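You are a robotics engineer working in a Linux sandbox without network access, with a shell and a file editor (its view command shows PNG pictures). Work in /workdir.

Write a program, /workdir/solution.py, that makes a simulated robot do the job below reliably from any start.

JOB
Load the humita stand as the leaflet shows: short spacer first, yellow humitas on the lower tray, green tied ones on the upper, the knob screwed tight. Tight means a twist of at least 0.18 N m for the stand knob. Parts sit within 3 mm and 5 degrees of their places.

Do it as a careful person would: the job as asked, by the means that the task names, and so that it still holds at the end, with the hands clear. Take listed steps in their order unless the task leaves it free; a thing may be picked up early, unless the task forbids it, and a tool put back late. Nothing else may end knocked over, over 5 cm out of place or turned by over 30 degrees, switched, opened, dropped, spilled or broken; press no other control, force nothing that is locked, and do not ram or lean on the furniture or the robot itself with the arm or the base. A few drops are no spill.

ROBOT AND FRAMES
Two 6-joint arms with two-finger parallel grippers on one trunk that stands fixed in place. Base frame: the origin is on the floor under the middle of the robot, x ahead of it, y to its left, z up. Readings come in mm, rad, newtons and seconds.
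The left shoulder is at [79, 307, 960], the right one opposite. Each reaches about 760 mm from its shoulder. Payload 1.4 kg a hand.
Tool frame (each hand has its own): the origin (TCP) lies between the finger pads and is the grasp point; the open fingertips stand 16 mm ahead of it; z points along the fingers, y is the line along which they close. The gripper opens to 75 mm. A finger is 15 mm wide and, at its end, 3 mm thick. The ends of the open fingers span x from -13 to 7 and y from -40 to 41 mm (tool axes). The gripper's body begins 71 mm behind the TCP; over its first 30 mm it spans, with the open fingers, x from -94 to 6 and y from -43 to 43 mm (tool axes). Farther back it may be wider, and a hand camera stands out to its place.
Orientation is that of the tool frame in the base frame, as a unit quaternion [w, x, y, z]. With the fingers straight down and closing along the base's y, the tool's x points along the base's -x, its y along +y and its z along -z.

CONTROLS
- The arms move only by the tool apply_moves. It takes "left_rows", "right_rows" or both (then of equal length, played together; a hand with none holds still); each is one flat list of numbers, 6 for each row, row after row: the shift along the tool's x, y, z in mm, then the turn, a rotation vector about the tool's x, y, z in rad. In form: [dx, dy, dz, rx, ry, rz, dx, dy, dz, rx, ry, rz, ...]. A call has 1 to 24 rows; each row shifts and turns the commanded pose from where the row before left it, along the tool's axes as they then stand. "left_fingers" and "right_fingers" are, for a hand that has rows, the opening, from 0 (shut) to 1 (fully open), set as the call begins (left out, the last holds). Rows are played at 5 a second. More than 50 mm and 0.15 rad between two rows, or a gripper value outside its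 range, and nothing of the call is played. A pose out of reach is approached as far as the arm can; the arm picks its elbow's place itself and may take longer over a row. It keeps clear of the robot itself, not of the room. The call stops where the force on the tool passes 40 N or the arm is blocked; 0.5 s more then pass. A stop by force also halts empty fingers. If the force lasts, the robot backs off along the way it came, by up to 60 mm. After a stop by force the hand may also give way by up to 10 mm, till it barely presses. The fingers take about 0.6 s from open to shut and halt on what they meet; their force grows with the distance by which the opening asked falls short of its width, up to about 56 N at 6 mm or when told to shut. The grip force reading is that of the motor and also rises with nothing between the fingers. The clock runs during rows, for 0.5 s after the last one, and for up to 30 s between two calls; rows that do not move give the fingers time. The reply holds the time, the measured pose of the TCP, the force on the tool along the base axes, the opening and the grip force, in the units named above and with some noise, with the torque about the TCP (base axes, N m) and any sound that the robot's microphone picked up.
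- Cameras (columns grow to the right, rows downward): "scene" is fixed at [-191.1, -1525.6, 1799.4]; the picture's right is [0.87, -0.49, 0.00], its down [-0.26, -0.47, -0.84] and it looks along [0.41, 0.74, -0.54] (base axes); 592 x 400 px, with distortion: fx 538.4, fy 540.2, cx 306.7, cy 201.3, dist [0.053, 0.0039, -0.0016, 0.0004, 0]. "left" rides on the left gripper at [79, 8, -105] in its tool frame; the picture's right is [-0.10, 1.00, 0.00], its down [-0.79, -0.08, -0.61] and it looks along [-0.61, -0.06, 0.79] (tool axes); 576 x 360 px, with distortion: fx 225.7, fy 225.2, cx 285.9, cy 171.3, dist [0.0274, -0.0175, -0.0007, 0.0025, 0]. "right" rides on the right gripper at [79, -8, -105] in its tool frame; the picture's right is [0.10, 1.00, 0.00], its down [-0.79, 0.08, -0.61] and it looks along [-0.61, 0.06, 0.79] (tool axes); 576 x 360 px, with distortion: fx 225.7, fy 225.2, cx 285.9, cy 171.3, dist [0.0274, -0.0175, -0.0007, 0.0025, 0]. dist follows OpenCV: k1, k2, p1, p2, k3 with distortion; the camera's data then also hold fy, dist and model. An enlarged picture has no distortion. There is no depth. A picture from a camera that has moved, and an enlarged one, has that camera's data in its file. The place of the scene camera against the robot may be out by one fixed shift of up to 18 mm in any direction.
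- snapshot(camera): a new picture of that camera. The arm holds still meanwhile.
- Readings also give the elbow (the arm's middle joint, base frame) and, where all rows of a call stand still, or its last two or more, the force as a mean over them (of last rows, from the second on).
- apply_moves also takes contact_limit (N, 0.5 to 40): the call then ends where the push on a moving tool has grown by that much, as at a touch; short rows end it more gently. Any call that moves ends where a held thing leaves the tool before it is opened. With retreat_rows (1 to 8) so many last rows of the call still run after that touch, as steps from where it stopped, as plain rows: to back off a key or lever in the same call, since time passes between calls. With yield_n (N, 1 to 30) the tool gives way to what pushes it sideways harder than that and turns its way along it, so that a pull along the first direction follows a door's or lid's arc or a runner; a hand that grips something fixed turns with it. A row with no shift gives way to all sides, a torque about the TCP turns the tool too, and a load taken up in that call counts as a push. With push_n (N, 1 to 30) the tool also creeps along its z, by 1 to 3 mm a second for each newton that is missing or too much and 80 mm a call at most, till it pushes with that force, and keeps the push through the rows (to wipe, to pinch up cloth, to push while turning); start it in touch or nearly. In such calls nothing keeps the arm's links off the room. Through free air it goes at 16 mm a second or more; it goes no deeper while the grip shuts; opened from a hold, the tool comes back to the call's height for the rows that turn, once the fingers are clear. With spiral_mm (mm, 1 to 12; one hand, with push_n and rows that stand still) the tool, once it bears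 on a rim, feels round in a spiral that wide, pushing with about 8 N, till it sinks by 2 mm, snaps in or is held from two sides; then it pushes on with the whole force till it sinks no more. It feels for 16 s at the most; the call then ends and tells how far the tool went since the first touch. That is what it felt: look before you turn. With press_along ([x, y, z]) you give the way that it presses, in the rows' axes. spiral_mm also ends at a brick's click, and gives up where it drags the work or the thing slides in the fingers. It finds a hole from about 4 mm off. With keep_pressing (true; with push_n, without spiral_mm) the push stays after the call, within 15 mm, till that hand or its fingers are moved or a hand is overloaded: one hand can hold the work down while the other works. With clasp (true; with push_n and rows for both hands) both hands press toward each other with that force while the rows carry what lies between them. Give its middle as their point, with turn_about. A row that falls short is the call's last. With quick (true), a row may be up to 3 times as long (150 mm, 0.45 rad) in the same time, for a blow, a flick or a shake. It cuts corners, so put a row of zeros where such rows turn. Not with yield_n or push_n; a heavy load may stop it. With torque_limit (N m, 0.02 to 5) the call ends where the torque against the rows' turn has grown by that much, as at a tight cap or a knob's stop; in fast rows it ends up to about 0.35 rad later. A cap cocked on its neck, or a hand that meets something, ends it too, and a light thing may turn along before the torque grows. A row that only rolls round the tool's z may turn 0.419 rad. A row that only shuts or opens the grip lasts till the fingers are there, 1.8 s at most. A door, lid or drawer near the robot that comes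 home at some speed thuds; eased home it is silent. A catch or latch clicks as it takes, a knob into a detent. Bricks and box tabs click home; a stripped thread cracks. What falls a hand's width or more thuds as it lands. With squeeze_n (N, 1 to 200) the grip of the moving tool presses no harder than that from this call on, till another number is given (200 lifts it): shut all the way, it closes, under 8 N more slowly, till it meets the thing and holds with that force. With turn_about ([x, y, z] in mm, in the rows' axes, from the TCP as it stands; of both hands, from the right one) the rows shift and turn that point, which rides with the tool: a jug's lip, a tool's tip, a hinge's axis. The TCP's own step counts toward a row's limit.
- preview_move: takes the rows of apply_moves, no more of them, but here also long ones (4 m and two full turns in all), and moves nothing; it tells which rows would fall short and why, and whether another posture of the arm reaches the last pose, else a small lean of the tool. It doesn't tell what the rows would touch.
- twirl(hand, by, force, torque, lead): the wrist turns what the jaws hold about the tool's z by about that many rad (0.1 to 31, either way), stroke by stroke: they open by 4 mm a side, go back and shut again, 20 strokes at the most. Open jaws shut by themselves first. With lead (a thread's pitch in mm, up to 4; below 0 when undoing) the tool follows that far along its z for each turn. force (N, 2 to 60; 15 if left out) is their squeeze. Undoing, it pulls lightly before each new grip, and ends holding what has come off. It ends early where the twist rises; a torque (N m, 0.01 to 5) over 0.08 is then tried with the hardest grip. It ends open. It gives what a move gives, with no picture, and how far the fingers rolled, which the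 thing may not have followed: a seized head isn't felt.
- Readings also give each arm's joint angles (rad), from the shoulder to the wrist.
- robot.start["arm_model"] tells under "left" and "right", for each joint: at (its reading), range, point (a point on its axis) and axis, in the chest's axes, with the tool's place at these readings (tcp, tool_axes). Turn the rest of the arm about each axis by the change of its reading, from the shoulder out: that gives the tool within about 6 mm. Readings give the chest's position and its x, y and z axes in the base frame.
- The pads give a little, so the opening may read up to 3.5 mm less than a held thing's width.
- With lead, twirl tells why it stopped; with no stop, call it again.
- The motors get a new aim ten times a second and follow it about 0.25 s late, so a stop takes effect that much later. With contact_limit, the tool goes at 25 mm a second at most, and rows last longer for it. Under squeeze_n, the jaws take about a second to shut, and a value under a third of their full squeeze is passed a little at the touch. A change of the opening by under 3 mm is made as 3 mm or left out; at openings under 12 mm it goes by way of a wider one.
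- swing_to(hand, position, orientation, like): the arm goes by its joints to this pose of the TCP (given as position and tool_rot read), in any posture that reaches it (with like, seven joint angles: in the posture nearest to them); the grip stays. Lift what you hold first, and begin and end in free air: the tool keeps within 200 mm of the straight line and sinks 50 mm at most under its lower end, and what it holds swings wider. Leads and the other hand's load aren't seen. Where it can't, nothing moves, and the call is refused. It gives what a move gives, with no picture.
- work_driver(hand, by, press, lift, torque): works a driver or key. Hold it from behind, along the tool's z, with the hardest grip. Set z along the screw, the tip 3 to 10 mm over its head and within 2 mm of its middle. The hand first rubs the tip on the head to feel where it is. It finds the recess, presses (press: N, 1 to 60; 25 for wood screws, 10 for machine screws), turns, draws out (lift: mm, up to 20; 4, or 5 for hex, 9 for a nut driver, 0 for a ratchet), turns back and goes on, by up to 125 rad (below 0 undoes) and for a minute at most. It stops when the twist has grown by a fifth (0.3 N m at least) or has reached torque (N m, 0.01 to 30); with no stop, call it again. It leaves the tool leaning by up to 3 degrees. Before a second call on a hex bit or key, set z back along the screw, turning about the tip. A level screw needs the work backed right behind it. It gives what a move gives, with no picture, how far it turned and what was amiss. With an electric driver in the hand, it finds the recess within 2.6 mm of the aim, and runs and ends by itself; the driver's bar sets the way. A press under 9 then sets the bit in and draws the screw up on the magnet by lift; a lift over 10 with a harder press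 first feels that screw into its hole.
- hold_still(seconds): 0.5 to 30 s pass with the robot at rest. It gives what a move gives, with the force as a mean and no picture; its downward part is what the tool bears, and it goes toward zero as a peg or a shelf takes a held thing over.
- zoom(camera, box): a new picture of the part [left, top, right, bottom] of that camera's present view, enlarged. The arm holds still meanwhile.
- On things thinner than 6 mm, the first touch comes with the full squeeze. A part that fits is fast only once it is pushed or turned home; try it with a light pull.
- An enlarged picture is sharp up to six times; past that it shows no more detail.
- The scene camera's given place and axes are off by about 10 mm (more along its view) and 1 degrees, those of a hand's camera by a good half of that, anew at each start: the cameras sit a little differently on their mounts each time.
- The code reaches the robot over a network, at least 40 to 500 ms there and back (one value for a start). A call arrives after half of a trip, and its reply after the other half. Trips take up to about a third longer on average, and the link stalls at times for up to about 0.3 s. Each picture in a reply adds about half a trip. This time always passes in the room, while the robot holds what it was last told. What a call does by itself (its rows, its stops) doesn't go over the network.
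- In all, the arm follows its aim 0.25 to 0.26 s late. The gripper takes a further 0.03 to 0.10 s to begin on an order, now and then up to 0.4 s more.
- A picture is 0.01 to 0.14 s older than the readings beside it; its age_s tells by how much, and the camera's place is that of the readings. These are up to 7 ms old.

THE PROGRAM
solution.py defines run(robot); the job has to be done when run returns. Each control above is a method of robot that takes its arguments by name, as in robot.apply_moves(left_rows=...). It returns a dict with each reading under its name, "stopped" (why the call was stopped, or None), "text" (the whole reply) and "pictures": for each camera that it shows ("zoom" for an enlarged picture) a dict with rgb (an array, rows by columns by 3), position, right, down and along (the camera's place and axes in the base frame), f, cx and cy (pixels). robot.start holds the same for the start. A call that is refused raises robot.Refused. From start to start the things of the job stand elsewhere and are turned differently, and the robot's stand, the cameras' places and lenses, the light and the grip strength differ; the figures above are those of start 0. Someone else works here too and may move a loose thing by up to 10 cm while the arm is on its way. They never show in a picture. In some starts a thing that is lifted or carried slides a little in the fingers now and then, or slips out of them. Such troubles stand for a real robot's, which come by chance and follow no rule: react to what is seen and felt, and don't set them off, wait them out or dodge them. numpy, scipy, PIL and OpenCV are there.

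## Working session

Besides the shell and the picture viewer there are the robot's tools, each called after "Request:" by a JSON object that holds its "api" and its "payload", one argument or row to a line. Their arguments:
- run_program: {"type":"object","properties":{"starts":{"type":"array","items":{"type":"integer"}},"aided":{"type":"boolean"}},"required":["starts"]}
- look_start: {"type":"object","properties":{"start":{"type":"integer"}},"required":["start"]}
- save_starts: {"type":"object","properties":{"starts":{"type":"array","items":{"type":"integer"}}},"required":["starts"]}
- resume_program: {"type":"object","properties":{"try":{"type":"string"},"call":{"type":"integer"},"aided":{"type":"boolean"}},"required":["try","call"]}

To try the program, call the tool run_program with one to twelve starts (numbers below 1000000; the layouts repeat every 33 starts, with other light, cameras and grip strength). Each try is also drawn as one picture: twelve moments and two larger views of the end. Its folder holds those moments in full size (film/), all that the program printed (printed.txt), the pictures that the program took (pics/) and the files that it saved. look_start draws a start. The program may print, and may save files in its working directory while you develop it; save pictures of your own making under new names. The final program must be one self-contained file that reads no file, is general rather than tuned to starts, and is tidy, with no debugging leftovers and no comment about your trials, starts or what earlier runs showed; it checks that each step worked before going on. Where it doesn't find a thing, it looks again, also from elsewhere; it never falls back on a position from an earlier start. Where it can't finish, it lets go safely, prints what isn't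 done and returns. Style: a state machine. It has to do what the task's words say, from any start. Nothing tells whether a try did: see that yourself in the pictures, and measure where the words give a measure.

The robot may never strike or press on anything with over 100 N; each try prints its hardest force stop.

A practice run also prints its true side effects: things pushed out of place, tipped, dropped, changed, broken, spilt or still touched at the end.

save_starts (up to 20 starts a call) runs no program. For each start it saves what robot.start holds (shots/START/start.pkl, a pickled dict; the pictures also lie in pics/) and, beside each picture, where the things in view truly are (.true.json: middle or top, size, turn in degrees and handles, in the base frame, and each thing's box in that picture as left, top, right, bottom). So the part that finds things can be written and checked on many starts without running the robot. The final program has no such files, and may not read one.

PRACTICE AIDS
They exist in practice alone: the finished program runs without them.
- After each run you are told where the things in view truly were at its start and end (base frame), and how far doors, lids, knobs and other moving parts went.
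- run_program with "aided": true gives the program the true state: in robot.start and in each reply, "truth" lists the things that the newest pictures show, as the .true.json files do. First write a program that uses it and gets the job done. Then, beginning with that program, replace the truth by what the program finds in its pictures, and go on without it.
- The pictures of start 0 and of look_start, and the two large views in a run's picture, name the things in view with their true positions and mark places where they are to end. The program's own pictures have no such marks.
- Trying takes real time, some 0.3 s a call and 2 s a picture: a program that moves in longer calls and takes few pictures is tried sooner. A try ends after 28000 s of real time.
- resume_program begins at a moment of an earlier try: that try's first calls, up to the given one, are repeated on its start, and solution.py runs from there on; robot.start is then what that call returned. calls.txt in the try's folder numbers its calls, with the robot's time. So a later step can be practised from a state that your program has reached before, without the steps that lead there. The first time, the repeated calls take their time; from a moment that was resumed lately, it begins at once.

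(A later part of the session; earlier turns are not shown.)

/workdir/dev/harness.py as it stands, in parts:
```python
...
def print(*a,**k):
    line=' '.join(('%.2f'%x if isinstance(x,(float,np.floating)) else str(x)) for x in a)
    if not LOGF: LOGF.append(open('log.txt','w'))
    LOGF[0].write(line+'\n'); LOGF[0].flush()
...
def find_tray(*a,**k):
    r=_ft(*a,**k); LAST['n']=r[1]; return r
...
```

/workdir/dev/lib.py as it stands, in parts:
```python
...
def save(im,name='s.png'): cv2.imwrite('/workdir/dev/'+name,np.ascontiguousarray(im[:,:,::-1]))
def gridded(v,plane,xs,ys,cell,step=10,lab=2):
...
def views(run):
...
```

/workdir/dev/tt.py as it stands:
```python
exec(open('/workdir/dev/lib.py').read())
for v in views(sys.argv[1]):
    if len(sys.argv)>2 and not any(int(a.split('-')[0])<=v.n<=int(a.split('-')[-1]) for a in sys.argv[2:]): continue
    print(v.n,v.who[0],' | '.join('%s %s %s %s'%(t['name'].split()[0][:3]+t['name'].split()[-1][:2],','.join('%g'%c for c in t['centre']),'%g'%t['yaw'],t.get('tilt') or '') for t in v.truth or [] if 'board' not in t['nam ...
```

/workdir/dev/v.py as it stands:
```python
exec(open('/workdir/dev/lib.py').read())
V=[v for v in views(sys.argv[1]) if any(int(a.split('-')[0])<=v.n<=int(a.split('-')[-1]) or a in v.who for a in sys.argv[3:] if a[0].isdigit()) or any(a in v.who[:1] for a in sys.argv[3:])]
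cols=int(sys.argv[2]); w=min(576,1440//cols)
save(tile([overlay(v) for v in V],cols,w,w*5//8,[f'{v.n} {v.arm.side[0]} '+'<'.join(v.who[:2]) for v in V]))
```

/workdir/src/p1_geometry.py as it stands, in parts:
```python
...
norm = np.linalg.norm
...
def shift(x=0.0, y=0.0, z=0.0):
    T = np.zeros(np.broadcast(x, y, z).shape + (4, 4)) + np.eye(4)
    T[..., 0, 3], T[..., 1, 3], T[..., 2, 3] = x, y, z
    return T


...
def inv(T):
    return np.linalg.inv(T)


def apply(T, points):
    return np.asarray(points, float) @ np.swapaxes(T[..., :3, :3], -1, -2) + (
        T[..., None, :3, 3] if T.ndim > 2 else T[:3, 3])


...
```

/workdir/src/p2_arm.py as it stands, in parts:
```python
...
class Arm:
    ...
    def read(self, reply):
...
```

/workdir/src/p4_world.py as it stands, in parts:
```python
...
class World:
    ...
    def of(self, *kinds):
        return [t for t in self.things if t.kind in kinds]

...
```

Request:
{"api": "run_program", "payload": {
  "starts": [22,12,1,3],
  "aided": true
}}

```text
start 22: the program ran to its end; ended at 484 s after 257 calls; force stops 0; side effects: none; picture: runs/026_start22/film.png
truly, at the start (base frame, mm): steamer stand foot middle [548.0, -72.0, 813.0], turned 150.0 degrees; short spacer middle [254.0, -23.0, 751.0], turned 80.0 degrees; steamer tray middle [527.0, 245.0, 755.0], turned -94.0 degrees; cheese humita middle [295.0, 71.0, 758.0], turned -159.0 degrees; cheese humita middle [312.0, 156.0, 758.0], turned -4.0 degrees; cheese humita middle [266.0, 251.0, 758.0], turned -79.0 degrees; cheese humita middle [353.0, 452.0, 752.0], turned 68.0 degrees; long spacer middle [416.0, 0.0, 758.0], turned 42.0 degrees; steamer tray middle [536.0, -333.0, 755.0], turned -89.0 degrees; sweet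 humita middle [346.0, -123.0, 758.0], turned -64.0 degrees; sweet humita middle [349.0, -256.0, 758.0], turned -160.0 degrees; sweet humita middle [304.0, -515.0, 752.0], turned 12.0 degrees; sweet humita middle [286.0, -374.0, 758.0], turned 73.0 degrees; stand knob middle [431.0, 75.0, 756.0], turned -166.0 degrees; cheese humita board middle [312.0, 195.0, 743.0], turned -90.0 degrees; sweet humita board middle [333.0, -270.0, 743.0], turned -91.0 degrees
truly, at the end (base frame, mm): steamer stand foot middle [512.0, -120.0, 813.0], turned 158.0 degrees; short spacer middle [511.0, -119.0, 765.0], turned 46.0 degrees; steamer tray middle [527.0, 245.0, 755.0], turned -94.0 degrees; cheese humita middle [295.0, 71.0, 758.0], turned -159.0 degrees; cheese humita middle [312.0, 156.0, 758.0], turned -4.0 degrees; cheese humita middle [580.0, -146.0, 790.0], turned -110.0 degrees; cheese humita middle [353.0, 452.0, 752.0], turned 68.0 degrees; long spacer middle [416.0, 0.0, 758.0], turned 42.0 degrees; steamer tray middle [512.0, -120.0, 791.0], turned -20.0 degrees; sweet humita middle [346.0, -123.0, 758.0], turned -64.0 degrees; sweet humita middle [349.0, -256.0, 758.0], turned -160.0 degrees; sweet humita middle [304.0, -515.0, 752.0], turned 12.0 degrees; sweet humita middle [286.0, -374.0, 758.0], turned 73.0 degrees; stand knob middle [431.0, 75.0, 756.0], turned -166.0 degrees; cheese humita board middle [312.0, 195.0, 743.0], turned -90.0 degrees; sweet humita board middle [333.0, -270.0, 743.0], turned -91.0 degrees

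start 12: the program ran to its end; ended at 325 s after 202 calls; force stops 0; side effects: none; picture: runs/026_start12/film.png
truly, at the start (base frame, mm): steamer stand foot middle [499.0, -88.0, 813.0], turned -73.0 degrees; short spacer middle [645.0, -40.0, 751.0], turned 169.0 degrees; steamer tray middle [542.0, 214.0, 755.0], turned -90.0 degrees; cheese humita middle [310.0, 14.0, 757.0], turned 173.0 degrees; cheese humita middle [283.0, 117.0, 758.0], turned 138.0 degrees; cheese humita middle [293.0, 223.0, 758.0], turned 1.0 degrees; cheese humita middle [292.0, 336.0, 758.0], turned -61.0 degrees; long spacer middle [330.0, -121.0, 758.0], turned -127.0 degrees; steamer tray middle [555.0, -456.0, 755.0], turned -94.0 degrees; sweet humita middle [294.0, -226.0, 758.0], turned 146.0 degrees; sweet humita middle [314.0, -320.0, 758.0], turned -5.0 degrees; sweet humita middle [352.0, -407.0, 758.0], turned -52.0 degrees; sweet humita middle [295.0, -587.0, 752.0], turned 62.0 degrees; stand knob middle [453.0, -219.0, 756.0], turned 120.0 degrees; cheese humita board middle [292.0, 184.0, 743.0], turned -91.0 degrees; sweet humita board middle [313.0, -359.0, 743.0], turned -91.0 degrees
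truly, at the end (base frame, mm): steamer stand foot middle [482.0, -29.0, 813.0], turned -96.0 degrees; short spacer middle [481.0, -29.0, 765.0], turned 172.0 degrees; steamer tray middle [535.0, 215.0, 755.0], turned -89.0 degrees; cheese humita middle [310.0, 14.0, 757.0], turned 173.0 degrees; cheese humita middle [283.0, 117.0, 758.0], turned 138.0 degrees; cheese humita middle [293.0, 223.0, 758.0], turned 1.0 degrees; cheese humita middle [292.0, 336.0, 758.0], turned -61.0 degrees; long spacer middle [330.0, -121.0, 758.0], turned -127.0 degrees; steamer tray middle [555.0, -456.0, 755.0], turned -94.0 degrees; sweet humita middle [294.0, -226.0, 758.0], turned 146.0 degrees; sweet humita middle [314.0, -320.0, 758.0], turned -5.0 degrees; sweet humita middle [352.0, -407.0, 758.0], turned -52.0 degrees; sweet humita middle [295.0, -587.0, 752.0], turned 62.0 degrees; stand knob middle [453.0, -219.0, 756.0], turned 120.0 degrees; sweet humita board middle [313.0, -359.0, 743.0], turned -91.0 degrees; cheese humita board middle [292.0, 184.0, 743.0], turned -91.0 degrees

start 1: the program ran to its end; ended at 1657 s after 799 calls; force stops 0; side effects: none; picture: runs/026_start1/film.png
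truly, at the start (base frame, mm): steamer stand foot middle [636.0, 22.0, 813.0], turned -95.0 degrees; short spacer middle [453.0, 82.0, 751.0], turned 162.0 degrees; steamer tray middle [566.0, 255.0, 755.0], turned -90.0 degrees; cheese humita middle [372.0, -38.0, 752.0], turned -25.0 degrees; cheese humita middle [364.0, 72.0, 758.0], turned 154.0 degrees; cheese humita middle [492.0, -3.0, 752.0], turned -20.0 degrees; cheese humita middle [345.0, 307.0, 758.0], turned 0.0 degrees; long spacer middle [534.0, -207.0, 758.0], turned 97.0 degrees; steamer tray middle [586.0, -363.0, 755.0], turned -88.0 degrees; sweet humita middle [437.0, -567.0, 752.0], turned 130.0 degrees; sweet humita middle [354.0, -235.0, 758.0], turned 2.0 degrees; sweet humita middle [362.0, -312.0, 758.0], turned 8.0 degrees; sweet humita middle [371.0, -390.0, 758.0], turned 4.0 degrees; stand knob middle [492.0, -115.0, 756.0], turned 38.0 degrees; sweet humita board middle [358.0, -274.0, 743.0], turned -84.0 degrees; cheese humita board middle [349.0, 190.0, 743.0], turned -88.0 degrees
truly, at the end (base frame, mm): steamer stand foot middle [502.0, -61.0, 813.0], turned -102.0 degrees; short spacer middle [502.0, -62.0, 765.0], turned 148.0 degrees; steamer tray middle [501.0, -61.0, 791.0], turned -103.0 degrees; cheese humita middle [574.0, -79.0, 791.0], turned -102.0 degrees; cheese humita middle [484.0, -132.0, 791.0], turned 167.0 degrees; cheese humita middle [429.0, -43.0, 791.0], turned -103.0 degrees; cheese humita middle [518.0, 13.0, 791.0], turned -13.0 degrees; long spacer middle [501.0, -61.0, 824.0], turned 100.0 degrees; steamer tray middle [501.0, -61.0, 857.0], turned -13.0 degrees; sweet humita middle [572.0, -78.0, 857.0], turned -103.0 degrees; sweet humita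 middle [519.0, 10.0, 857.0], turned -13.0 degrees; sweet humita middle [483.0, -134.0, 857.0], turned -13.0 degrees; sweet humita middle [428.0, -44.0, 857.0], turned 78.0 degrees; stand knob middle [502.0, -61.0, 888.0], turned 96.0 degrees; sweet humita board middle [358.0, -274.0, 743.0], turned -84.0 degrees; cheese humita board middle [349.0, 190.0, 743.0], turned -88.0 degrees

start 3: the program ran to its end; ended at 781 s after 417 calls; force stops 0; side effects: none; picture: runs/026_start3/film.png
truly, at the start (base frame, mm): steamer stand foot middle [614.0, -54.0, 813.0], turned -162.0 degrees; short spacer middle [456.0, -36.0, 751.0], turned -15.0 degrees; steamer tray middle [647.0, 299.0, 755.0], turned 95.0 degrees; cheese humita middle [379.0, 56.0, 758.0], turned -145.0 degrees; cheese humita middle [407.0, 183.0, 758.0], turned -2.0 degrees; cheese humita middle [403.0, 261.0, 758.0], turned 4.0 degrees; cheese humita middle [418.0, 365.0, 758.0], turned 54.0 degrees; long spacer middle [544.0, 139.0, 758.0], turned 78.0 degrees; steamer tray middle [639.0, -428.0, 755.0], turned 99.0 degrees; sweet humita middle [397.0, -140.0, 758.0], turned 8.0 degrees; sweet humita middle [342.0, -331.0, 754.0], turned 94.0 degrees; sweet humita middle [424.0, -314.0, 758.0], turned 115.0 degrees; sweet humita middle [413.0, -457.0, 756.0], turned 106.0 degrees; stand knob middle [535.0, -243.0, 756.0], turned -168.0 degrees; cheese humita board middle [405.0, 222.0, 743.0], turned -88.0 degrees; sweet humita board middle [407.0, -256.0, 743.0], turned -85.0 degrees
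truly, at the end (base frame, mm): steamer stand foot middle [518.0, -42.0, 813.0], turned 171.0 degrees; short spacer middle [518.0, -42.0, 765.0], turned 6.0 degrees; steamer tray middle [518.0, -42.0, 791.0], turned 81.0 degrees; cheese humita middle [590.0, -54.0, 791.0], turned -99.0 degrees; cheese humita middle [506.0, -114.0, 791.0], turned -9.0 degrees; cheese humita middle [530.0, 29.0, 791.0], turned -10.0 degrees; cheese humita middle [444.0, -30.0, 791.0], turned -97.0 degrees; long spacer middle [543.0, 138.0, 758.0], turned 79.0 degrees; steamer tray middle [639.0, -428.0, 755.0], turned 99.0 degrees; sweet humita middle [398.0, -209.0, 758.0], turned 0.0 degrees; sweet humita middle [342.0, -331.0, 754.0], turned 94.0 degrees; sweet humita middle [424.0, -314.0, 758.0], turned 115.0 degrees; sweet humita middle [413.0, -457.0, 756.0], turned 106.0 degrees; stand knob middle [535.0, -243.0, 756.0], turned -168.0 degrees; sweet humita board middle [407.0, -256.0, 743.0], turned -85.0 degrees; cheese humita board middle [405.0, 222.0, 743.0], turned -88.0 degrees
```

```bash
cd /workdir; for s in 22 12 3; do echo "--- $s"; tail -14 runs/026_start$s/log.txt | cut -c1-220; done; grep -E "^(==|Trouble|#### end|  POCKET|  knob|  unsettled|  send|   \[)" runs/026_start1/log.txt | cut -c1-200
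```

```text
--- 22
, line 2123, in advance
    return state()
  File "solution.py", line 2341, in new
    def new(*a,**k): return f(lambda:old(*a,**k),*a,**k)
                            ~^^^^^^^^^^^^^^^^^^^^^^^^^^^
  File "solution.py", line 2352, in _
    finally: print('  things',' '.join('%s%s(%.0f,%.0f)'%(t.kind[:2],'*'*t.fitted,*t.xy) for t in s.world.things),'missing',s.eyes.missing(),'spot',s.plan and s.plan.spot[:2,3])
                              ~~~~~~~~^^^^^^^^^^^^^^^^^^^^^^^^^^^^^^^^^^^^^^^^^^^^^^^^^^^^^^^^^^^^^^^^^^^^^^^^^^^
  File "solution.py", line 2352, in <genexpr>
    finally: print('  things',' '.join('%s%s(%.0f,%.0f)'%(t.kind[:2],'*'*t.fitted,*t.xy) for t in s.world.things),'missing',s.eyes.missing(),'spot',s.plan and s.plan.spot[:2,3])
                                                                     ~~~^~~~~~~~~
TypeError: can't multiply sequence by non-int of type 'numpy.bool'

#### end call 257 t=483 real 1070 done False troubles 1
--- 12
, line 2123, in advance
    return state()
  File "solution.py", line 2341, in new
    def new(*a,**k): return f(lambda:old(*a,**k),*a,**k)
                            ~^^^^^^^^^^^^^^^^^^^^^^^^^^^
  File "solution.py", line 2352, in _
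    finally: print('  things',' '.join('%s%s(%.0f,%.0f)'%(t.kind[:2],'*'*t.fitted,*t.xy) for t in s.world.things),'missing',s.eyes.missing(),'spot',s.plan and s.plan.spot[:2,3])
                              ~~~~~~~~^^^^^^^^^^^^^^^^^^^^^^^^^^^^^^^^^^^^^^^^^^^^^^^^^^^^^^^^^^^^^^^^^^^^^^^^^^^
  File "solution.py", line 2352, in <genexpr>
    finally: print('  things',' '.join('%s%s(%.0f,%.0f)'%(t.kind[:2],'*'*t.fitted,*t.xy) for t in s.world.things),'missing',s.eyes.missing(),'spot',s.plan and s.plan.spot[:2,3])
                                                                     ~~~^~~~~~~~~
TypeError: can't multiply sequence by non-int of type 'numpy.bool'

#### end call 202 t=325 real 675 done False troubles 1
--- 3
, line 2123, in advance
    return state()
  File "solution.py", line 2341, in new
    def new(*a,**k): return f(lambda:old(*a,**k),*a,**k)
                            ~^^^^^^^^^^^^^^^^^^^^^^^^^^^
  File "solution.py", line 2352, in _
    finally: print('  things',' '.join('%s%s(%.0f,%.0f)'%(t.kind[:2],'*'*t.fitted,*t.xy) for t in s.world.things),'missing',s.eyes.missing(),'spot',s.plan and s.plan.spot[:2,3])
                              ~~~~~~~~^^^^^^^^^^^^^^^^^^^^^^^^^^^^^^^^^^^^^^^^^^^^^^^^^^^^^^^^^^^^^^^^^^^^^^^^^^^
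  File "solution.py", line 2352, in <genexpr>
    finally: print('  things',' '.join('%s%s(%.0f,%.0f)'%(t.kind[:2],'*'*t.fitted,*t.xy) for t in s.world.things),'missing',s.eyes.missing(),'spot',s.plan and s.plan.spot[:2,3])
                                                                     ~~~^~~~~~~~~
TypeError: can't multiply sequence by non-int of type 'numpy.bool'

#### end call 417 t=780 real 1847 done False troubles 1
== aside yellow humita left tilt 10 cost 0.3 from [366.6 -40.1 739.8] to [320. -45. 740.] yaw 90
== aside knob right tilt 25 cost 0.3 from [ 486.2 -115.6  739.6] to [ 455. -240.  740.] yaw -15
  unsettled 138 [-1.5 -0.3 -2.4] [-0.7  0.9  0.4] q [0.4, 0.75, 1.67, 0.31, 0.01, 0.15] lag [ -6.3  22.7 -24.3  21.4 -12.7  -9.3]
== aside yellow humita left tilt 15 cost 0.5 from [486.7  -4.7 739.5] to [350. 165. 746.] yaw 150
== foot right tilt 40 cost 0.1 from [622.1 -75.5 739.9] to [498. -64. 740.] yaw -13
  unsettled 180 [0.8 0.1 2.1] [-0.6 -0.2 -0.5] q [0.42, 1.01, 0.93, 0.55, 0.24, 0.37] lag [  0.5  37.1 -12.4  10.5  11.8 -11.5]
== short spacer right tilt 35 cost 0.0 from [447.3  80.2 739.2] to [496.2 -62.2 754. ] yaw -13
== tray left tilt 40 cost 0.0 from [560.4 252.5 740.6] to [496.2 -62.7 776. ] yaw -13
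== yellow humita right tilt 35 cost 0.4 from [320.8 -43.5 740. ] to [568.4 -79.6 779.5] yaw 76
  unsettled 274 [2.1 1.1 2.9] [-0.1 -0.6  0.2] q [0.29, 1.07, 0.92, 0.82, -0.55, -0.94] lag [ -2.7  33.8 -16.2  18.  -15.2  -9.4]
  POCKET [ 2.3 -0.8] 0.17
== yellow humita right tilt 35 cost 1.0 from [569.2 -77.4 777.5] to [567.8 -79.4 780. ] yaw 77
  unsettled 301 [ 1.  -0.4 -1.2] [-0.2 -0.3 -0.1] q [0.3, 1.04, 0.97, 0.79, -0.55, -0.93] lag [  3.9  27.4 -29.   21.  -14.9   8.4]
  POCKET [-0.2 -0.3] -0.15
== yellow humita left tilt 20 cost 0.1 from [339.5 305.1 745.7] to [512.4  10.5 779.8] yaw -13
  POCKET [0.5 1. ] -0.15
== yellow humita right tilt 10 cost 0.1 from [357.9  70.3 745.6] to [ 478.5 -136.5  780.4] yaw 167
  POCKET [ 0.3 -0.9] 0.60
== yellow humita left tilt 15 cost 0.1 from [348.9 165.4 746.2] to [422.7 -45.6 779.5] yaw 77
  POCKET [0.4 1. ] -0.08
== long spacer right tilt 30 cost 0.0 from [ 527.6 -209.2  739.6] to [496.4 -62.2 806. ] yaw 2
== tray right tilt 40 cost 0.0 from [ 579.8 -364.7  740.4] to [496.5 -62.2 842. ] yaw 78
== green humita right tilt 40 cost 0.6 from [ 430.  -569.2  740.1] to [568.  -78.2 845.3] yaw -102
  unsettled 454 [-2.  -0.2 -2.3] [-0.2  0.9 -0.3] q [0.27, 1.01, 0.81, 0.98, -0.63, -0.95] lag [  3.   36.9 -37.2  10.  -14.3   7.7]
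  POCKET [-0.5 -1.8] -0.65
== green humita right tilt 35 cost 0.3 from [ 347.1 -237.   745.9] to [510.4  10.1 845.7] yaw -12
  POCKET [-0.6 -0.9] -1.67
== green humita right tilt 10 cost 0.0 from [ 355.3 -314.5  745.9] to [ 479.3 -136.1  846.1] yaw -12
  POCKET [2.2 0.5] 0.05
== green humita right tilt 10 cost 0.6 from [ 481.6 -135.1  845.8] to [ 479.4 -135.1  845.4] yaw -12
  unsettled 535 [-1.8 -0.7 -0.6] [-0.  -0.2 -0. ] q [0.34, 0.82, 1.06, 1.16, 0.05, 0.58] lag [  3.3 -11.5 -21.8   7.1   8.9  -9. ]
  POCKET [-1.2 -0.9] 0.07
== green humita right tilt 10 cost 0.0 from [ 364.3 -391.8  745.7] to [422.5 -46.3 845.4] yaw 78
  POCKET [1.2 0.5] 0.24
== knob right tilt 25 cost 0.0 from [ 454.6 -238.8  739.8] to [496.1 -62.6 872. ] yaw 18
  unsettled 584 [-2.5 -2.1  1.8] [-0.3  0.3 -0.2] q [0.41, 0.89, 0.74, 1.35, -0.45, -1.14] lag [  5.6 -13.5 -40.9  15.2   9.6  13.2]
  knob gap 6.88 (np.float64(0.8514851485148515), np.float64(0.7214285714285714)) stefo 502,-61,813 -102  | stetr 501,-61,791 -103  | stetr 501,-61,857 -12  | stakn 502,-61,895 -16 
  knob gap 6.89 (np.float64(0.89), np.float64(0.7142857142857143)) stefo 502,-61,813 -102  | stetr 501,-61,791 -103  | stetr 501,-61,857 -12  | stakn 502,-61,895 -16 
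   [630 apply_moves] {'stopped': 'stopped in row 3 (right hand): the torque grew by the amount asked; the commanded pose is now the measured one'}
  knob gap -0.17 (np.float64(0.9032258064516129), np.float64(0.6642857142857143)) stefo 502,-61,813 -102  | stetr 501,-61,791 -103  | stetr 501,-61,857 -13  | stakn 502,-61,888 96 
  POCKET [0.4 2.2] 0.17
  POCKET [-1.2 -0.5] -0.02
  POCKET [-1.4 -0.4] 0.32
  POCKET [-1.   0.9] 0.52
#### end call 799 t=1656 real 5812 done True troubles 0
```

```bash
cd /workdir && ls -l --time-style=full-iso runs/026_start1 | awk '{print $5,$7,$9}' | head -60 | tail -22; ls runs/026_start1/pics | wc -l; ls runs/026_start1/pics | sed 's/^[0-9]*_//' | sort | uniq -c; awk '{print $4}' runs/026_start1/calls.txt | sort | uniq -c; cat runs/026_start1/printed.txt | head -5; uptime
```

```text
3734055 00:13:21.775626763 ck_0442.pkl
3734032 00:14:46.231630326 ck_0459.pkl
3734052 00:15:28.451632106 ck_0469.pkl
3734050 00:16:48.863635498 ck_0488.pkl
3734056 00:17:20.983636853 ck_0500.pkl
3734052 00:18:40.495640207 ck_0516.pkl
3734060 00:19:26.223642135 ck_0525.pkl
3734053 00:20:27.531644721 ck_0540.pkl
3734061 00:21:00.567646115 ck_0548.pkl
3734045 00:22:27.051649762 ck_0562.pkl
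3734216 00:23:23.663652150 ck_0574.pkl
3733906 00:25:56.103658580 ck_0593.pkl
3734057 01:17:02.003787894 ck_0786.pkl
3734056 01:17:29.307789046 ck_0798.pkl
3733883 01:17:34.839789279 end_0799.pkl
4096 01:18:30.491791627 film
1505707 00:00:00.000000000 film.png
14984 01:17:34.863789280 log.txt
20480 01:17:29.232915956 pics
0 23:40:42.422055434 printed.txt
121522 23:40:42.063711468 solution.py
16631621 01:17:34.863789280 views.pkl
402
      1 left.json
      1 left.png
      1 right.json
      1 right.png
      1 scene.json
      1 scene.png
    198 zoom.json
    198 zoom.png
    598 apply_moves
      3 swing_to
    198 zoom
 01:19:30 up 14:42,  0 users,  load average: 0.12, 0.05, 0.01
```

```bash
cd /workdir && for s in 22 12 3; do echo "--- $s"; grep -B14 -m1 "^Trouble" runs/026_start$s/log.txt | cut -c1-220; done
```

```text
--- 22
  meas 204 [ 0.1 -1.5  1.4] [ 1.  -0.6 -0.5] 1.00
  meas 206 [-0.6  1.6 -0.9] [-3.5  0.8  0.9] 0.87
  gripped 210 43.20 4.90 [ 0.4 -0.2  1.7] [-0.7  0.1  0. ]
  inhand 212 [ 0.4  0.1 -1. ] [-0.2 -0.9  0. ]  [78.4 72.9] w 43.20 tilt []
  inhand 215 [ 0.4 -0.1  0. ] [-0.1 -0.4  0.1]  [98.  71.4] w 43.20 tilt [1]
  tray 216 [0.2 0.6 0.5] [ 0.  -0.1  0.2] 109 z 36.6 tilt 0.0
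  tray 222 [-0.4 -0.4 -0.8] [ 1.7  0.1 -0.2] 49 z 35.9 tilt 1.7
  meas 223 [ 0.3  1.9 -0.3] [-0.3  1.6  2.8] 0.92
  POCKET [0.6 2.4] 2.77
#### call 223 t=428 choose
== yellow humita right tilt 35 cost 1.0 from [ 574.  -143.4  776.7] to [ 576.  -144.8  779.2] yaw 68
  meas 225 [-0.  -0.9  0.4] [-0.3 -3.3  1.7] 0.89
  meas 227 [ 3.1 -0.4 -1.1] [-0.4  3.6 -4.7] 0.92
  gripped 229 46.40 5.60 [-1.1 -0.2  3.2] [-0.6  0.6  0. ]
Trouble: the yellow humita is not in the hand
--- 12
  sink 152 True 134 [0.4 0.3 1.1] [ 0.3 -0.1 -0.1]
  sink 154 True 118 [-1.1 -0.3 -4.1] [-0.3  0.1  0.2]
  sink 155 True 95 [-0.4  0.3  1.8] [-0.2  0.2  0.2]
  sink 156 True 70 [-0.  -0.   0.3] [ 0.  -0.   0.1]
  sink 157 True 45 [ 0.3 -0.6  2.4] [ 0.  -0.  -0.1]
  edges 161 [-2.3 -1.8 -0. ] [0. 0. 0.] 0.30
#### call 161 t=266 choose
  edges 166 [-0.3 -0.5  0.2] [0. 0. 1.] 0.48
== tray left tilt 40 cost 0.0 from [538.9 203.8 740.6] to [474.7 -38.9 776. ] yaw -6
  meas 168 [ 0.8 -0.2 -0. ] [-0.1  0.5 -0.8] 194
  meas 170 [-0.1  0.6  0. ] [ 0.  0. -0.] 158
  gripped 173 26.40 52.50 [-0.1  0.  -0.3] [0.  0.4 0.2]
   [174 apply_moves] {'stopped': 'stopped in row 8 (left hand): the held thing left the tool; the commanded pose is now the measured one'}
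  send stop 174 stopped in row 8 (left hand): the held thing left  q [-0.15, 0.63, 1.84, -0.03, 0.17, 0.27] c [[-0.14, 0.62, 1.82, -0.03, 0.18, 0.28]]
Trouble: the tray is not in the hand
--- 3
#### call 349 t=657 choose
  edges 353 [0.9 0.6 0.4] [0.  0.  0.2] 0.47
== long spacer left tilt 35 cost 0.0 from [541.1 135.4 739.6] to [514.5 -45.8 806. ] yaw -25
  meas 355 [-0.1 -1.3  0.6] [-0.   0.1  0. ] 1.00
  meas 357 [0.3 1.7 0.1] [-0.1 -0.2 -0. ] 1.00
  gripped 360 24.40 29.90 [-0.4  0.   1. ] [-0.2  0.5 -0.1]
  inhand 362 NONE  [] w 24.40 tilt [1]
  inhand 364 NONE  [] w 24.40 tilt []
  unsettled 371 [-0.8  0.4 -1.8] [ 0.2 -0.3 -0.1] q [-0.64, 0.77, 1.06, 0.66, 0.04, 0.02] lag [  3.6 -43.   30.4 -24.6  -9.8   6.7]
  sink 372 True 134 [ 0.3 -1.3  2.5] [0.1 0.  0.2]
  sink 374 False 118 [ 0.7 -2.9 11.1] [-0.5 -0.4 -0.2]
  sink 377 False 118 [ 1.  -3.  10.5] [-0.7 -0.4 -0.1]
  sink 380 False 118 [ 0.8 -3.5 10.6] [-0.8 -0.3 -0.2]
  sink 383 False 118 [ 1.9 -2.3 10.4] [-0.8 -0.4 -0.1]
Trouble: the long spacer sticks on the rod
```

```bash
cd /workdir && python - <<'E'
import os,glob,re
R='runs/026_start1'
calls={int(l.split()[0]):(float(l.split()[1]),l.split()[3]) for l in open(R+'/calls.txt') if l[0].isdigit()}
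p=sorted((os.path.getmtime(f),int(os.path.basename(f).split('_')[0])) for f in glob.glob(R+'/pics/*zoom.png'))
print(os.listdir(R+'/pics')[:3])
ck=sorted((int(f[-8:-4]),os.path.getmtime(f)) for f in glob.glob(R+'/*_0*.pkl'))
for (a,ta),(b,tb) in zip(ck,ck[1:]):
    if b in calls and a in calls: print(a,b,'pics',sum(calls[k][1]=='zoom' for k in range(a+1,b+1)),'robot %.0f real %.0f'%(calls[b][0]-calls[a][0],tb-ta),end=' | ')
E
echo; grep -E "^  roll|^####" runs/026_start1/log.txt | tail -45 | cut -c1-150; sed -n '594,790p' runs/026_start1/calls.txt | awk '{printf "%s ", $2}'
```

```text
['011_zoom.png', '106_zoom.png', '122_zoom.png']
79 104 pics 16 robot 36 real 107 | 104 115 pics 3 robot 48 real 80 | 115 126 pics 2 robot 19 real 47 | 126 141 pics 3 robot 32 real 64 | 141 149 pics 2 robot 14 real 30 | 149 160 pics 3 robot 23 real 46 | 160 168 pics 2 robot 15 real 35 | 168 181 pics 2 robot 25 real 43 | 181 195 pics 3 robot 29 real 69 | 195 208 pics 5 robot 26 real 51 | 208 223 pics 2 robot 29 real 71 | 223 236 pics 5 robot 31 real 62 | 236 250 pics 2 robot 31 real 88 | 250 259 pics 3 robot 22 real 47 | 259 279 pics 4 robot 33 real 83 | 279 291 pics 3 robot 20 real 46 | 291 306 pics 4 robot 23 real 57 | 306 315 pics 3 robot 19 real 42 | 315 326 pics 4 robot 19 real 48 | 326 338 pics 3 robot 26 real 53 | 338 354 pics 4 robot 26 real 65 | 354 363 pics 3 robot 19 real 38 | 363 375 pics 4 robot 20 real 54 | 375 392 pics 5 robot 35 real 72 | 392 405 pics 2 robot 26 real 80 | 405 418 pics 5 robot 27 real 55 | 418 430 pics 2 robot 24 real 89 | 430 442 pics 3 robot 22 real 42 | 442 459 pics 4 robot 29 real 84 | 459 469 pics 3 robot 19 real 42 | 469 488 pics 4 robot 32 real 80 | 488 500 pics 3 robot 21 real 32 | 500 516 pics 4 robot 25 real 80 | 516 525 pics 3 robot 15 real 46 | 525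 540 pics 4 robot 21 real 61 | 540 548 pics 3 robot 15 real 33 | 548 562 pics 4 robot 24 real 86 | 562 574 pics 5 robot 24 real 57 | 574 593 pics 3 robot 38 real 152 | 593 786 pics 4 robot 497 real 3066 | 786 798 pics 8 robot 15 real 27 | 798 799 pics 0 robot 4 real 6 | 
#### call 0 t=0 calibrate
#### call 79 t=156 survey
#### call 104 t=191 choose
#### call 126 t=259 choose
#### call 149 t=304 choose
#### call 168 t=342 choose
#### call 195 t=396 choose
#### call 223 t=451 choose
#### call 250 t=513 choose
#### call 279 t=568 choose
#### call 306 t=611 choose
#### call 326 t=649 choose
#### call 354 t=702 choose
#### call 375 t=741 choose
#### call 405 t=803 choose
#### call 430 t=854 choose
#### call 459 t=905 choose
#### call 488 t=956 choose
#### call 516 t=1002 choose
#### call 540 t=1038 choose
#### call 562 t=1077 choose
  roll 587 0.00 132 [-0.6  0.1  6.7] Mz 0.13 w 35.00 
#### call 593 t=1139 choose
#### call 593 t=1139 tighten
  roll 601 0.37 144 [1.  0.2 7.1] Mz 0.10 w 35.00 
  roll 607 0.77 144 [0.8 0.3 6.3] Mz 0.06 w 34.60 
  roll 613 1.17 144 [0.2 1.  6. ] Mz 0.12 w 35.00 
  roll 619 1.57 144 [0.3 0.9 5. ] Mz 0.08 w 35.00 
  roll 625 1.97 144 [0.7 0.7 3.6] Mz 0.07 w 34.60 
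  roll 630 2.37 144 [1.3 0.2 2. ] Mz -0.05 w 35.00 stopped in row 3 (right hand): the torque grew by the amount asked; the commanded pose is now the m
  roll 705 4.27 12 [0.9 0.3 2.9] Mz 0.16 w 34.60 
  roll 777 6.00 12 [1.2 1.6 0.1] Mz 0.18 w 34.80 
  roll 778 6.03 12 [ 1.7  1.1 -0.2] Mz 0.34 w 34.80 
  roll 779 6.07 4 [1.8 1.1 0. ] Mz 0.33 w 34.80 
  roll 780 6.08 4 [ 1.7  1.  -0.1] Mz 0.44 w 34.80 
#### call 786 t=1636 review
#### call 798 t=1651 finish
#### end call 799 t=1656 real 5812 done True troubles 0
1141.9 1142.3 1142.9 1147.0 1149.5 1151.6 1156.6 1160.5 1162.0 1166.1 1169.9 1172.0 1177.5 1181.3 1182.8 1186.9 1190.7 1192.9 1198.4 1202.3 1203.9 1208.0 1211.9 1213.9 1219.4 1223.3 1224.8 1228.9 1232.8 1235.0 1240.8 1244.8 1246.3 1250.4 1254.3 1256.3 1257.8 1258.8 1261.3 1263.6 1265.9 1268.2 1270.6 1272.8 1275.1 1277.4 1279.6 1281.9 1284.5 1286.7 1288.3 1292.4 1296.2 1298.3 1300.8 1303.2 1305.4 1307.7 1310.0 1312.3 1314.8 1317.1 1319.4 1321.6 1324.1 1326.5 1328.5 1332.6 1336.4 1338.7 1341.2 1343.5 1345.8 1348.1 1350.3 1352.6 1354.8 1357.2 1359.5 1361.8 1364.3 1366.8 1368.3 1372.5 1376.4 1378.5 1380.9 1383.4 1385.7 1388.0 1390.2 1392.5 1394.8 1397.1 1399.5 1401.7 1404.2 1406.8 1408.2 1412.3 1416.2 1418.2 1420.7 1423.2 1425.5 1427.7 1430.0 1432.3 1434.6 1436.9 1439.2 1441.5 1443.9 1446.4 1448.0 1452.0 1456.0 1458.5 1461.0 1463.2 1465.5 1467.8 1470.1 1472.4 1474.7 1477.1 1479.4 1481.7 1484.2 1486.7 1488.2 1492.3 1496.1 1498.7 1501.1 1503.4 1505.7 1508.0 1510.2 1512.5 1514.8 1517.0 1519.3 1521.6 1524.0 1526.5 1528.0 1532.2 1536.1 1538.1 1540.7 1543.0 1545.2 1547.5 1549.8 1552.1 1554.4 1556.7 1559.0 1561.3 1563.8 1566.3 1567.8 1572.0 1575.8 1577.9 1580.3 1582.6 1584.9 1587.1 1589.4 1591.7 1594.0 1596.3 1598.6 1600.9 1603.5 1606.0 1607.5 1611.6 1615.5 1617.5 1620.1 1622.5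 1624.8 1627.0 1628.5 1629.8 1631.4 1633.2 1635.9 1636.3 1636.9 1640.0 1640.4 1641.0 1643.7 
```

```bash
cd /workdir && for s in 1 22 12 3; do echo "--- $s"; grep -E "^==.*(spacer|tray|knob)|sink .* (134|118|138) " runs/026_start$s/log.txt | grep -v aside | cut -c1-90; done; python dev/tt.py 026_start22 222-230 | cut -c1-260; python dev/v.py 026_start22 3 215-230
```

```text
--- 1
== short spacer right tilt 35 cost 0.0 from [447.3  80.2 739.2] to [496.2 -62.2 754. ] yaw
  sink 215 True 134 [-1.4 -0.9  0.8] [-0.1 -0.1  0.1]
  sink 216 True 118 [-1.1 -0.6  0.2] [ 0.   0.1 -0.1]
== tray left tilt 40 cost 0.0 from [560.4 252.5 740.6] to [496.2 -62.7 776. ] yaw -13
  sink 242 True 134 [-1.2 -0.3  0.3] [-0.  0.  0.]
  sink 243 True 118 [ 0.4 -0.7  1.2] [-0.3 -0.4 -0. ]
== long spacer right tilt 30 cost 0.0 from [ 527.6 -209.2  739.6] to [496.4 -62.2 806. ] y
  sink 398 True 134 [-2.9 -2.1 -1.8] [-0.3  0.3 -0.2]
  sink 399 True 118 [-1.7 -1.2  2.2] [-0.2  0.1  0.2]
== tray right tilt 40 cost 0.0 from [ 579.8 -364.7  740.4] to [496.5 -62.2 842. ] yaw 78
  sink 424 True 134 [-2.1 -0.6 -0.2] [0.1 0.1 0. ]
  sink 425 True 118 [-0.4  0.1  0.1] [ 0.1 -0.2  0.1]
== knob right tilt 25 cost 0.0 from [ 454.6 -238.8  739.8] to [496.1 -62.6 872. ] yaw 18
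  sink 586 True 138 [-0.3  0.   1. ] [ 0.2 -0.3  0.3]
--- 22
== short spacer right tilt 40 cost 0.0 from [249.2 -22.2 739.4] to [ 502.9 -119.   754. ] 
  sink 158 True 134 [ 0.8 -0.5  0.7] [-0.   0.2 -0. ]
  sink 160 False 118 [3.  0.8 9.4] [ 0.3 -0.7 -0.1]
  sink 162 True 118 [ 1.3 -0.7  2.1] [-0.1 -0.3 -0.2]
== tray right tilt 40 cost 0.0 from [ 532.7 -330.6  740.4] to [ 507.2 -116.4  776. ] yaw 6
  sink 194 True 134 [-1.3 -0.2 -1.8] [-0.2  0.4  0.2]
  sink 195 True 118 [-0.1  0.1 -1.2] [-0.2  0.3  0.2]
--- 12
== short spacer right tilt 45 cost 0.0 from [638.  -51.8 739.9] to [475.  -38.4 754. ] yaw
  sink 152 True 134 [0.4 0.3 1.1] [ 0.3 -0.1 -0.1]
  sink 154 True 118 [-1.1 -0.3 -4.1] [-0.3  0.1  0.2]
== tray left tilt 40 cost 0.0 from [538.9 203.8 740.6] to [474.7 -38.9 776. ] yaw -6
--- 3
== short spacer left tilt 40 cost 0.0 from [380.6 -45.4 740.2] to [513.3 -45.1 754. ] yaw 
  sink 196 True 134 [ 0.5 -0.2  0.6] [0.2 0.  0.2]
  sink 198 False 118 [ 1.7 -0.5  8.7] [-0.2 -0.3  0.2]
  sink 200 True 118 [ 0.1 -1.   1.4] [-0.3  0.2 -0. ]
== tray left tilt 40 cost 0.0 from [645.2 294.5 740.3] to [514.  -45.8 776. ] yaw -10
  sink 231 True 134 [-0.6  1.7 -2.2] [0.1 0.4 0. ]
  sink 232 True 118 [ 0.3  0.6 -1.2] [0.3 0.2 0. ]
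== long spacer left tilt 35 cost 0.0 from [541.1 135.4 739.6] to [514.5 -45.8 806. ] yaw -
  sink 372 True 134 [ 0.3 -1.3  2.5] [0.1 0.  0.2]
  sink 374 False 118 [ 0.7 -2.9 11.1] [-0.5 -0.4 -0.2]
  sink 377 False 118 [ 1.  -3.  10.5] [-0.7 -0.4 -0.1]
  sink 380 False 118 [ 0.8 -3.5 10.6] [-0.8 -0.3 -0.2]
  sink 383 False 118 [ 1.9 -2.3 10.4] [-0.8 -0.4 -0.1]
222 sight_top_tray stefo 512,-120,813 158  | shosp 511,-119,765 46  | stetr 527,245,755 -94  | chehu 295,71,758 -159  | chehu 312,156,758 -4  | chehu 580,-148,790 -112 2 | chehu 353,452,752 68  | lonsp 416,0,758 42  | stetr 512,-120,791 -22 2 | swehu 346,-123,
223 remeasure stefo 512,-120,813 158  | shosp 511,-119,765 46  | stetr 527,245,755 -94  | chehu 295,71,758 -159  | chehu 312,156,758 -4  | chehu 580,-148,790 -112 2 | chehu 353,452,752 68  | lonsp 416,0,758 42  | stetr 512,-120,791 -22 2 | swehu 346,-123,758 -
225 remeasure stefo 512,-120,813 158  | shosp 511,-119,765 46  | stetr 527,245,755 -94  | chehu 295,71,758 -159  | chehu 312,156,758 -4  | chehu 580,-148,790 -112 2 | chehu 353,452,752 68  | lonsp 416,0,758 42  | stetr 512,-120,791 -22 2 | swehu 346,-123,758 -
227 remeasure stefo 512,-120,813 158  | shosp 511,-119,765 46  | stetr 527,245,755 -94  | chehu 295,71,758 -159  | chehu 312,156,758 -4  | chehu 580,-148,790 -112 2 | chehu 353,452,752 68  | lonsp 416,0,758 42  | stetr 512,-120,791 -22 2 | swehu 346,-123,758 -
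```

View /workdir/dev/s.png

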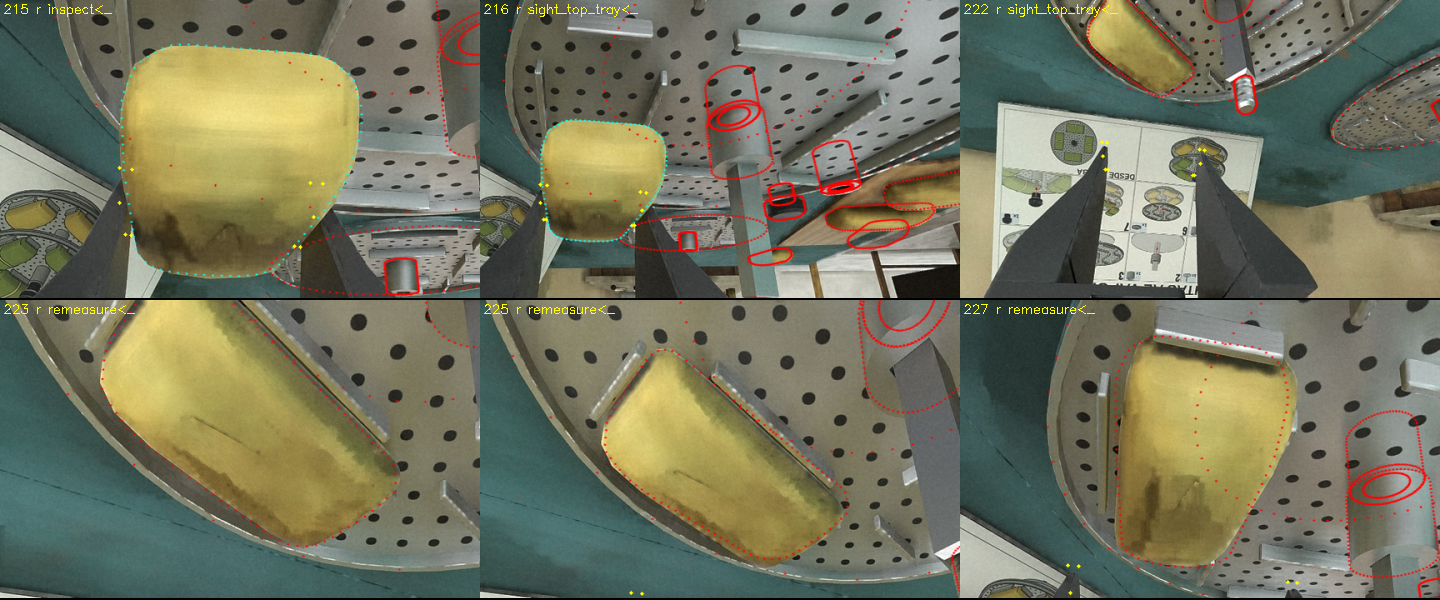

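```bash
cd /workdir && cat > dev/a27.py <<'E'
exec(open('/workdir/dev/lib.py').read())
V=[v for v in views('026_start1') if 'remeasure' in v.who[:1] and v.n in range(228,234)]
ims=[]
for v in V[:1]:
    t=min(v.world.of('tray'),key=lambda t:norm(t.xy-v.eye[:2])); T,n=find_tray(v,t.pose,24); print(v.n,n,apply(inv(T),v.eye))
    ims.append(gridded(v,T@shift(z=11.3),(-120,120),(-120,120),0.25,10,2))
save(np.hstack(ims))
E
python dev/a27.py; sed -n 1,22p runs/026_start12/log.txt | cut -c1-200
```

```text
230 196 [-129.1    14.19  227.19]
#### call 0 t=0 calibrate
  cal True [12, 14] 0.29
#### call 79 t=129 survey
  things bo(288,178) bo(302,-366) tr(541,-466) tr(539,204) fo(491,-98) ye(304,12) ye(290,330) ye(289,217) ye(278,111) gr(279,-593) gr(283,-232) gr(340,-414) gr(302,-328) kn(443,-228) lo(322,-128) sh(6
#### call 105 t=160 choose
== foot right tilt 35 cost 0.1 from [491.4 -97.6 740.1] to [474. -40. 740.] yaw -8
  meas 108 [-0.5 -0.9  0.2] [-0.3  0.4  0. ] 0.97
  meas 110 [ 0.4  1.  -0.3] [-0.1  0.3  0. ] 0.92
  gripped 117 11.80 52.70 [2.3 0.2 0.3] [ 0.1 -0.8  0. ]
  meas 124 [-0.4 -0.2  0.3] [ 0.1 -0.2  0. ] 0.97
  edges 128 [1.3 0.6 0.1] [-0.  0.  0.] 0.42
#### call 128 t=210 choose
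  edges 132 [-0.2  0.6 -0.3] [ 0.  -0.  -0.2] 0.42
== short spacer right tilt 45 cost 0.0 from [638.  -51.8 739.9] to [475.  -38.4 754. ] yaw 8
  meas 134 [-0.9 -1.1  0.2] [ 0.   0.1 -0. ] 1.00
  meas 136 [1.7 1.1 0. ] [-0.  -0.1  0. ] 1.00
  gripped 140 23.80 31.50 [-0.1 -0.1 -0. ] [-0.2 -0.1 -0.3]
  inhand 142 NONE  [] w 23.80 tilt [1]
  inhand 144 NONE  [] w 23.70 tilt [1]
  sink 152 True 134 [0.4 0.3 1.1] [ 0.3 -0.1 -0.1]
  sink 154 True 118 [-1.1 -0.3 -4.1] [-0.3  0.1  0.2]
  sink 155 True 95 [-0.4  0.3  1.8] [-0.2  0.2  0.2]
```

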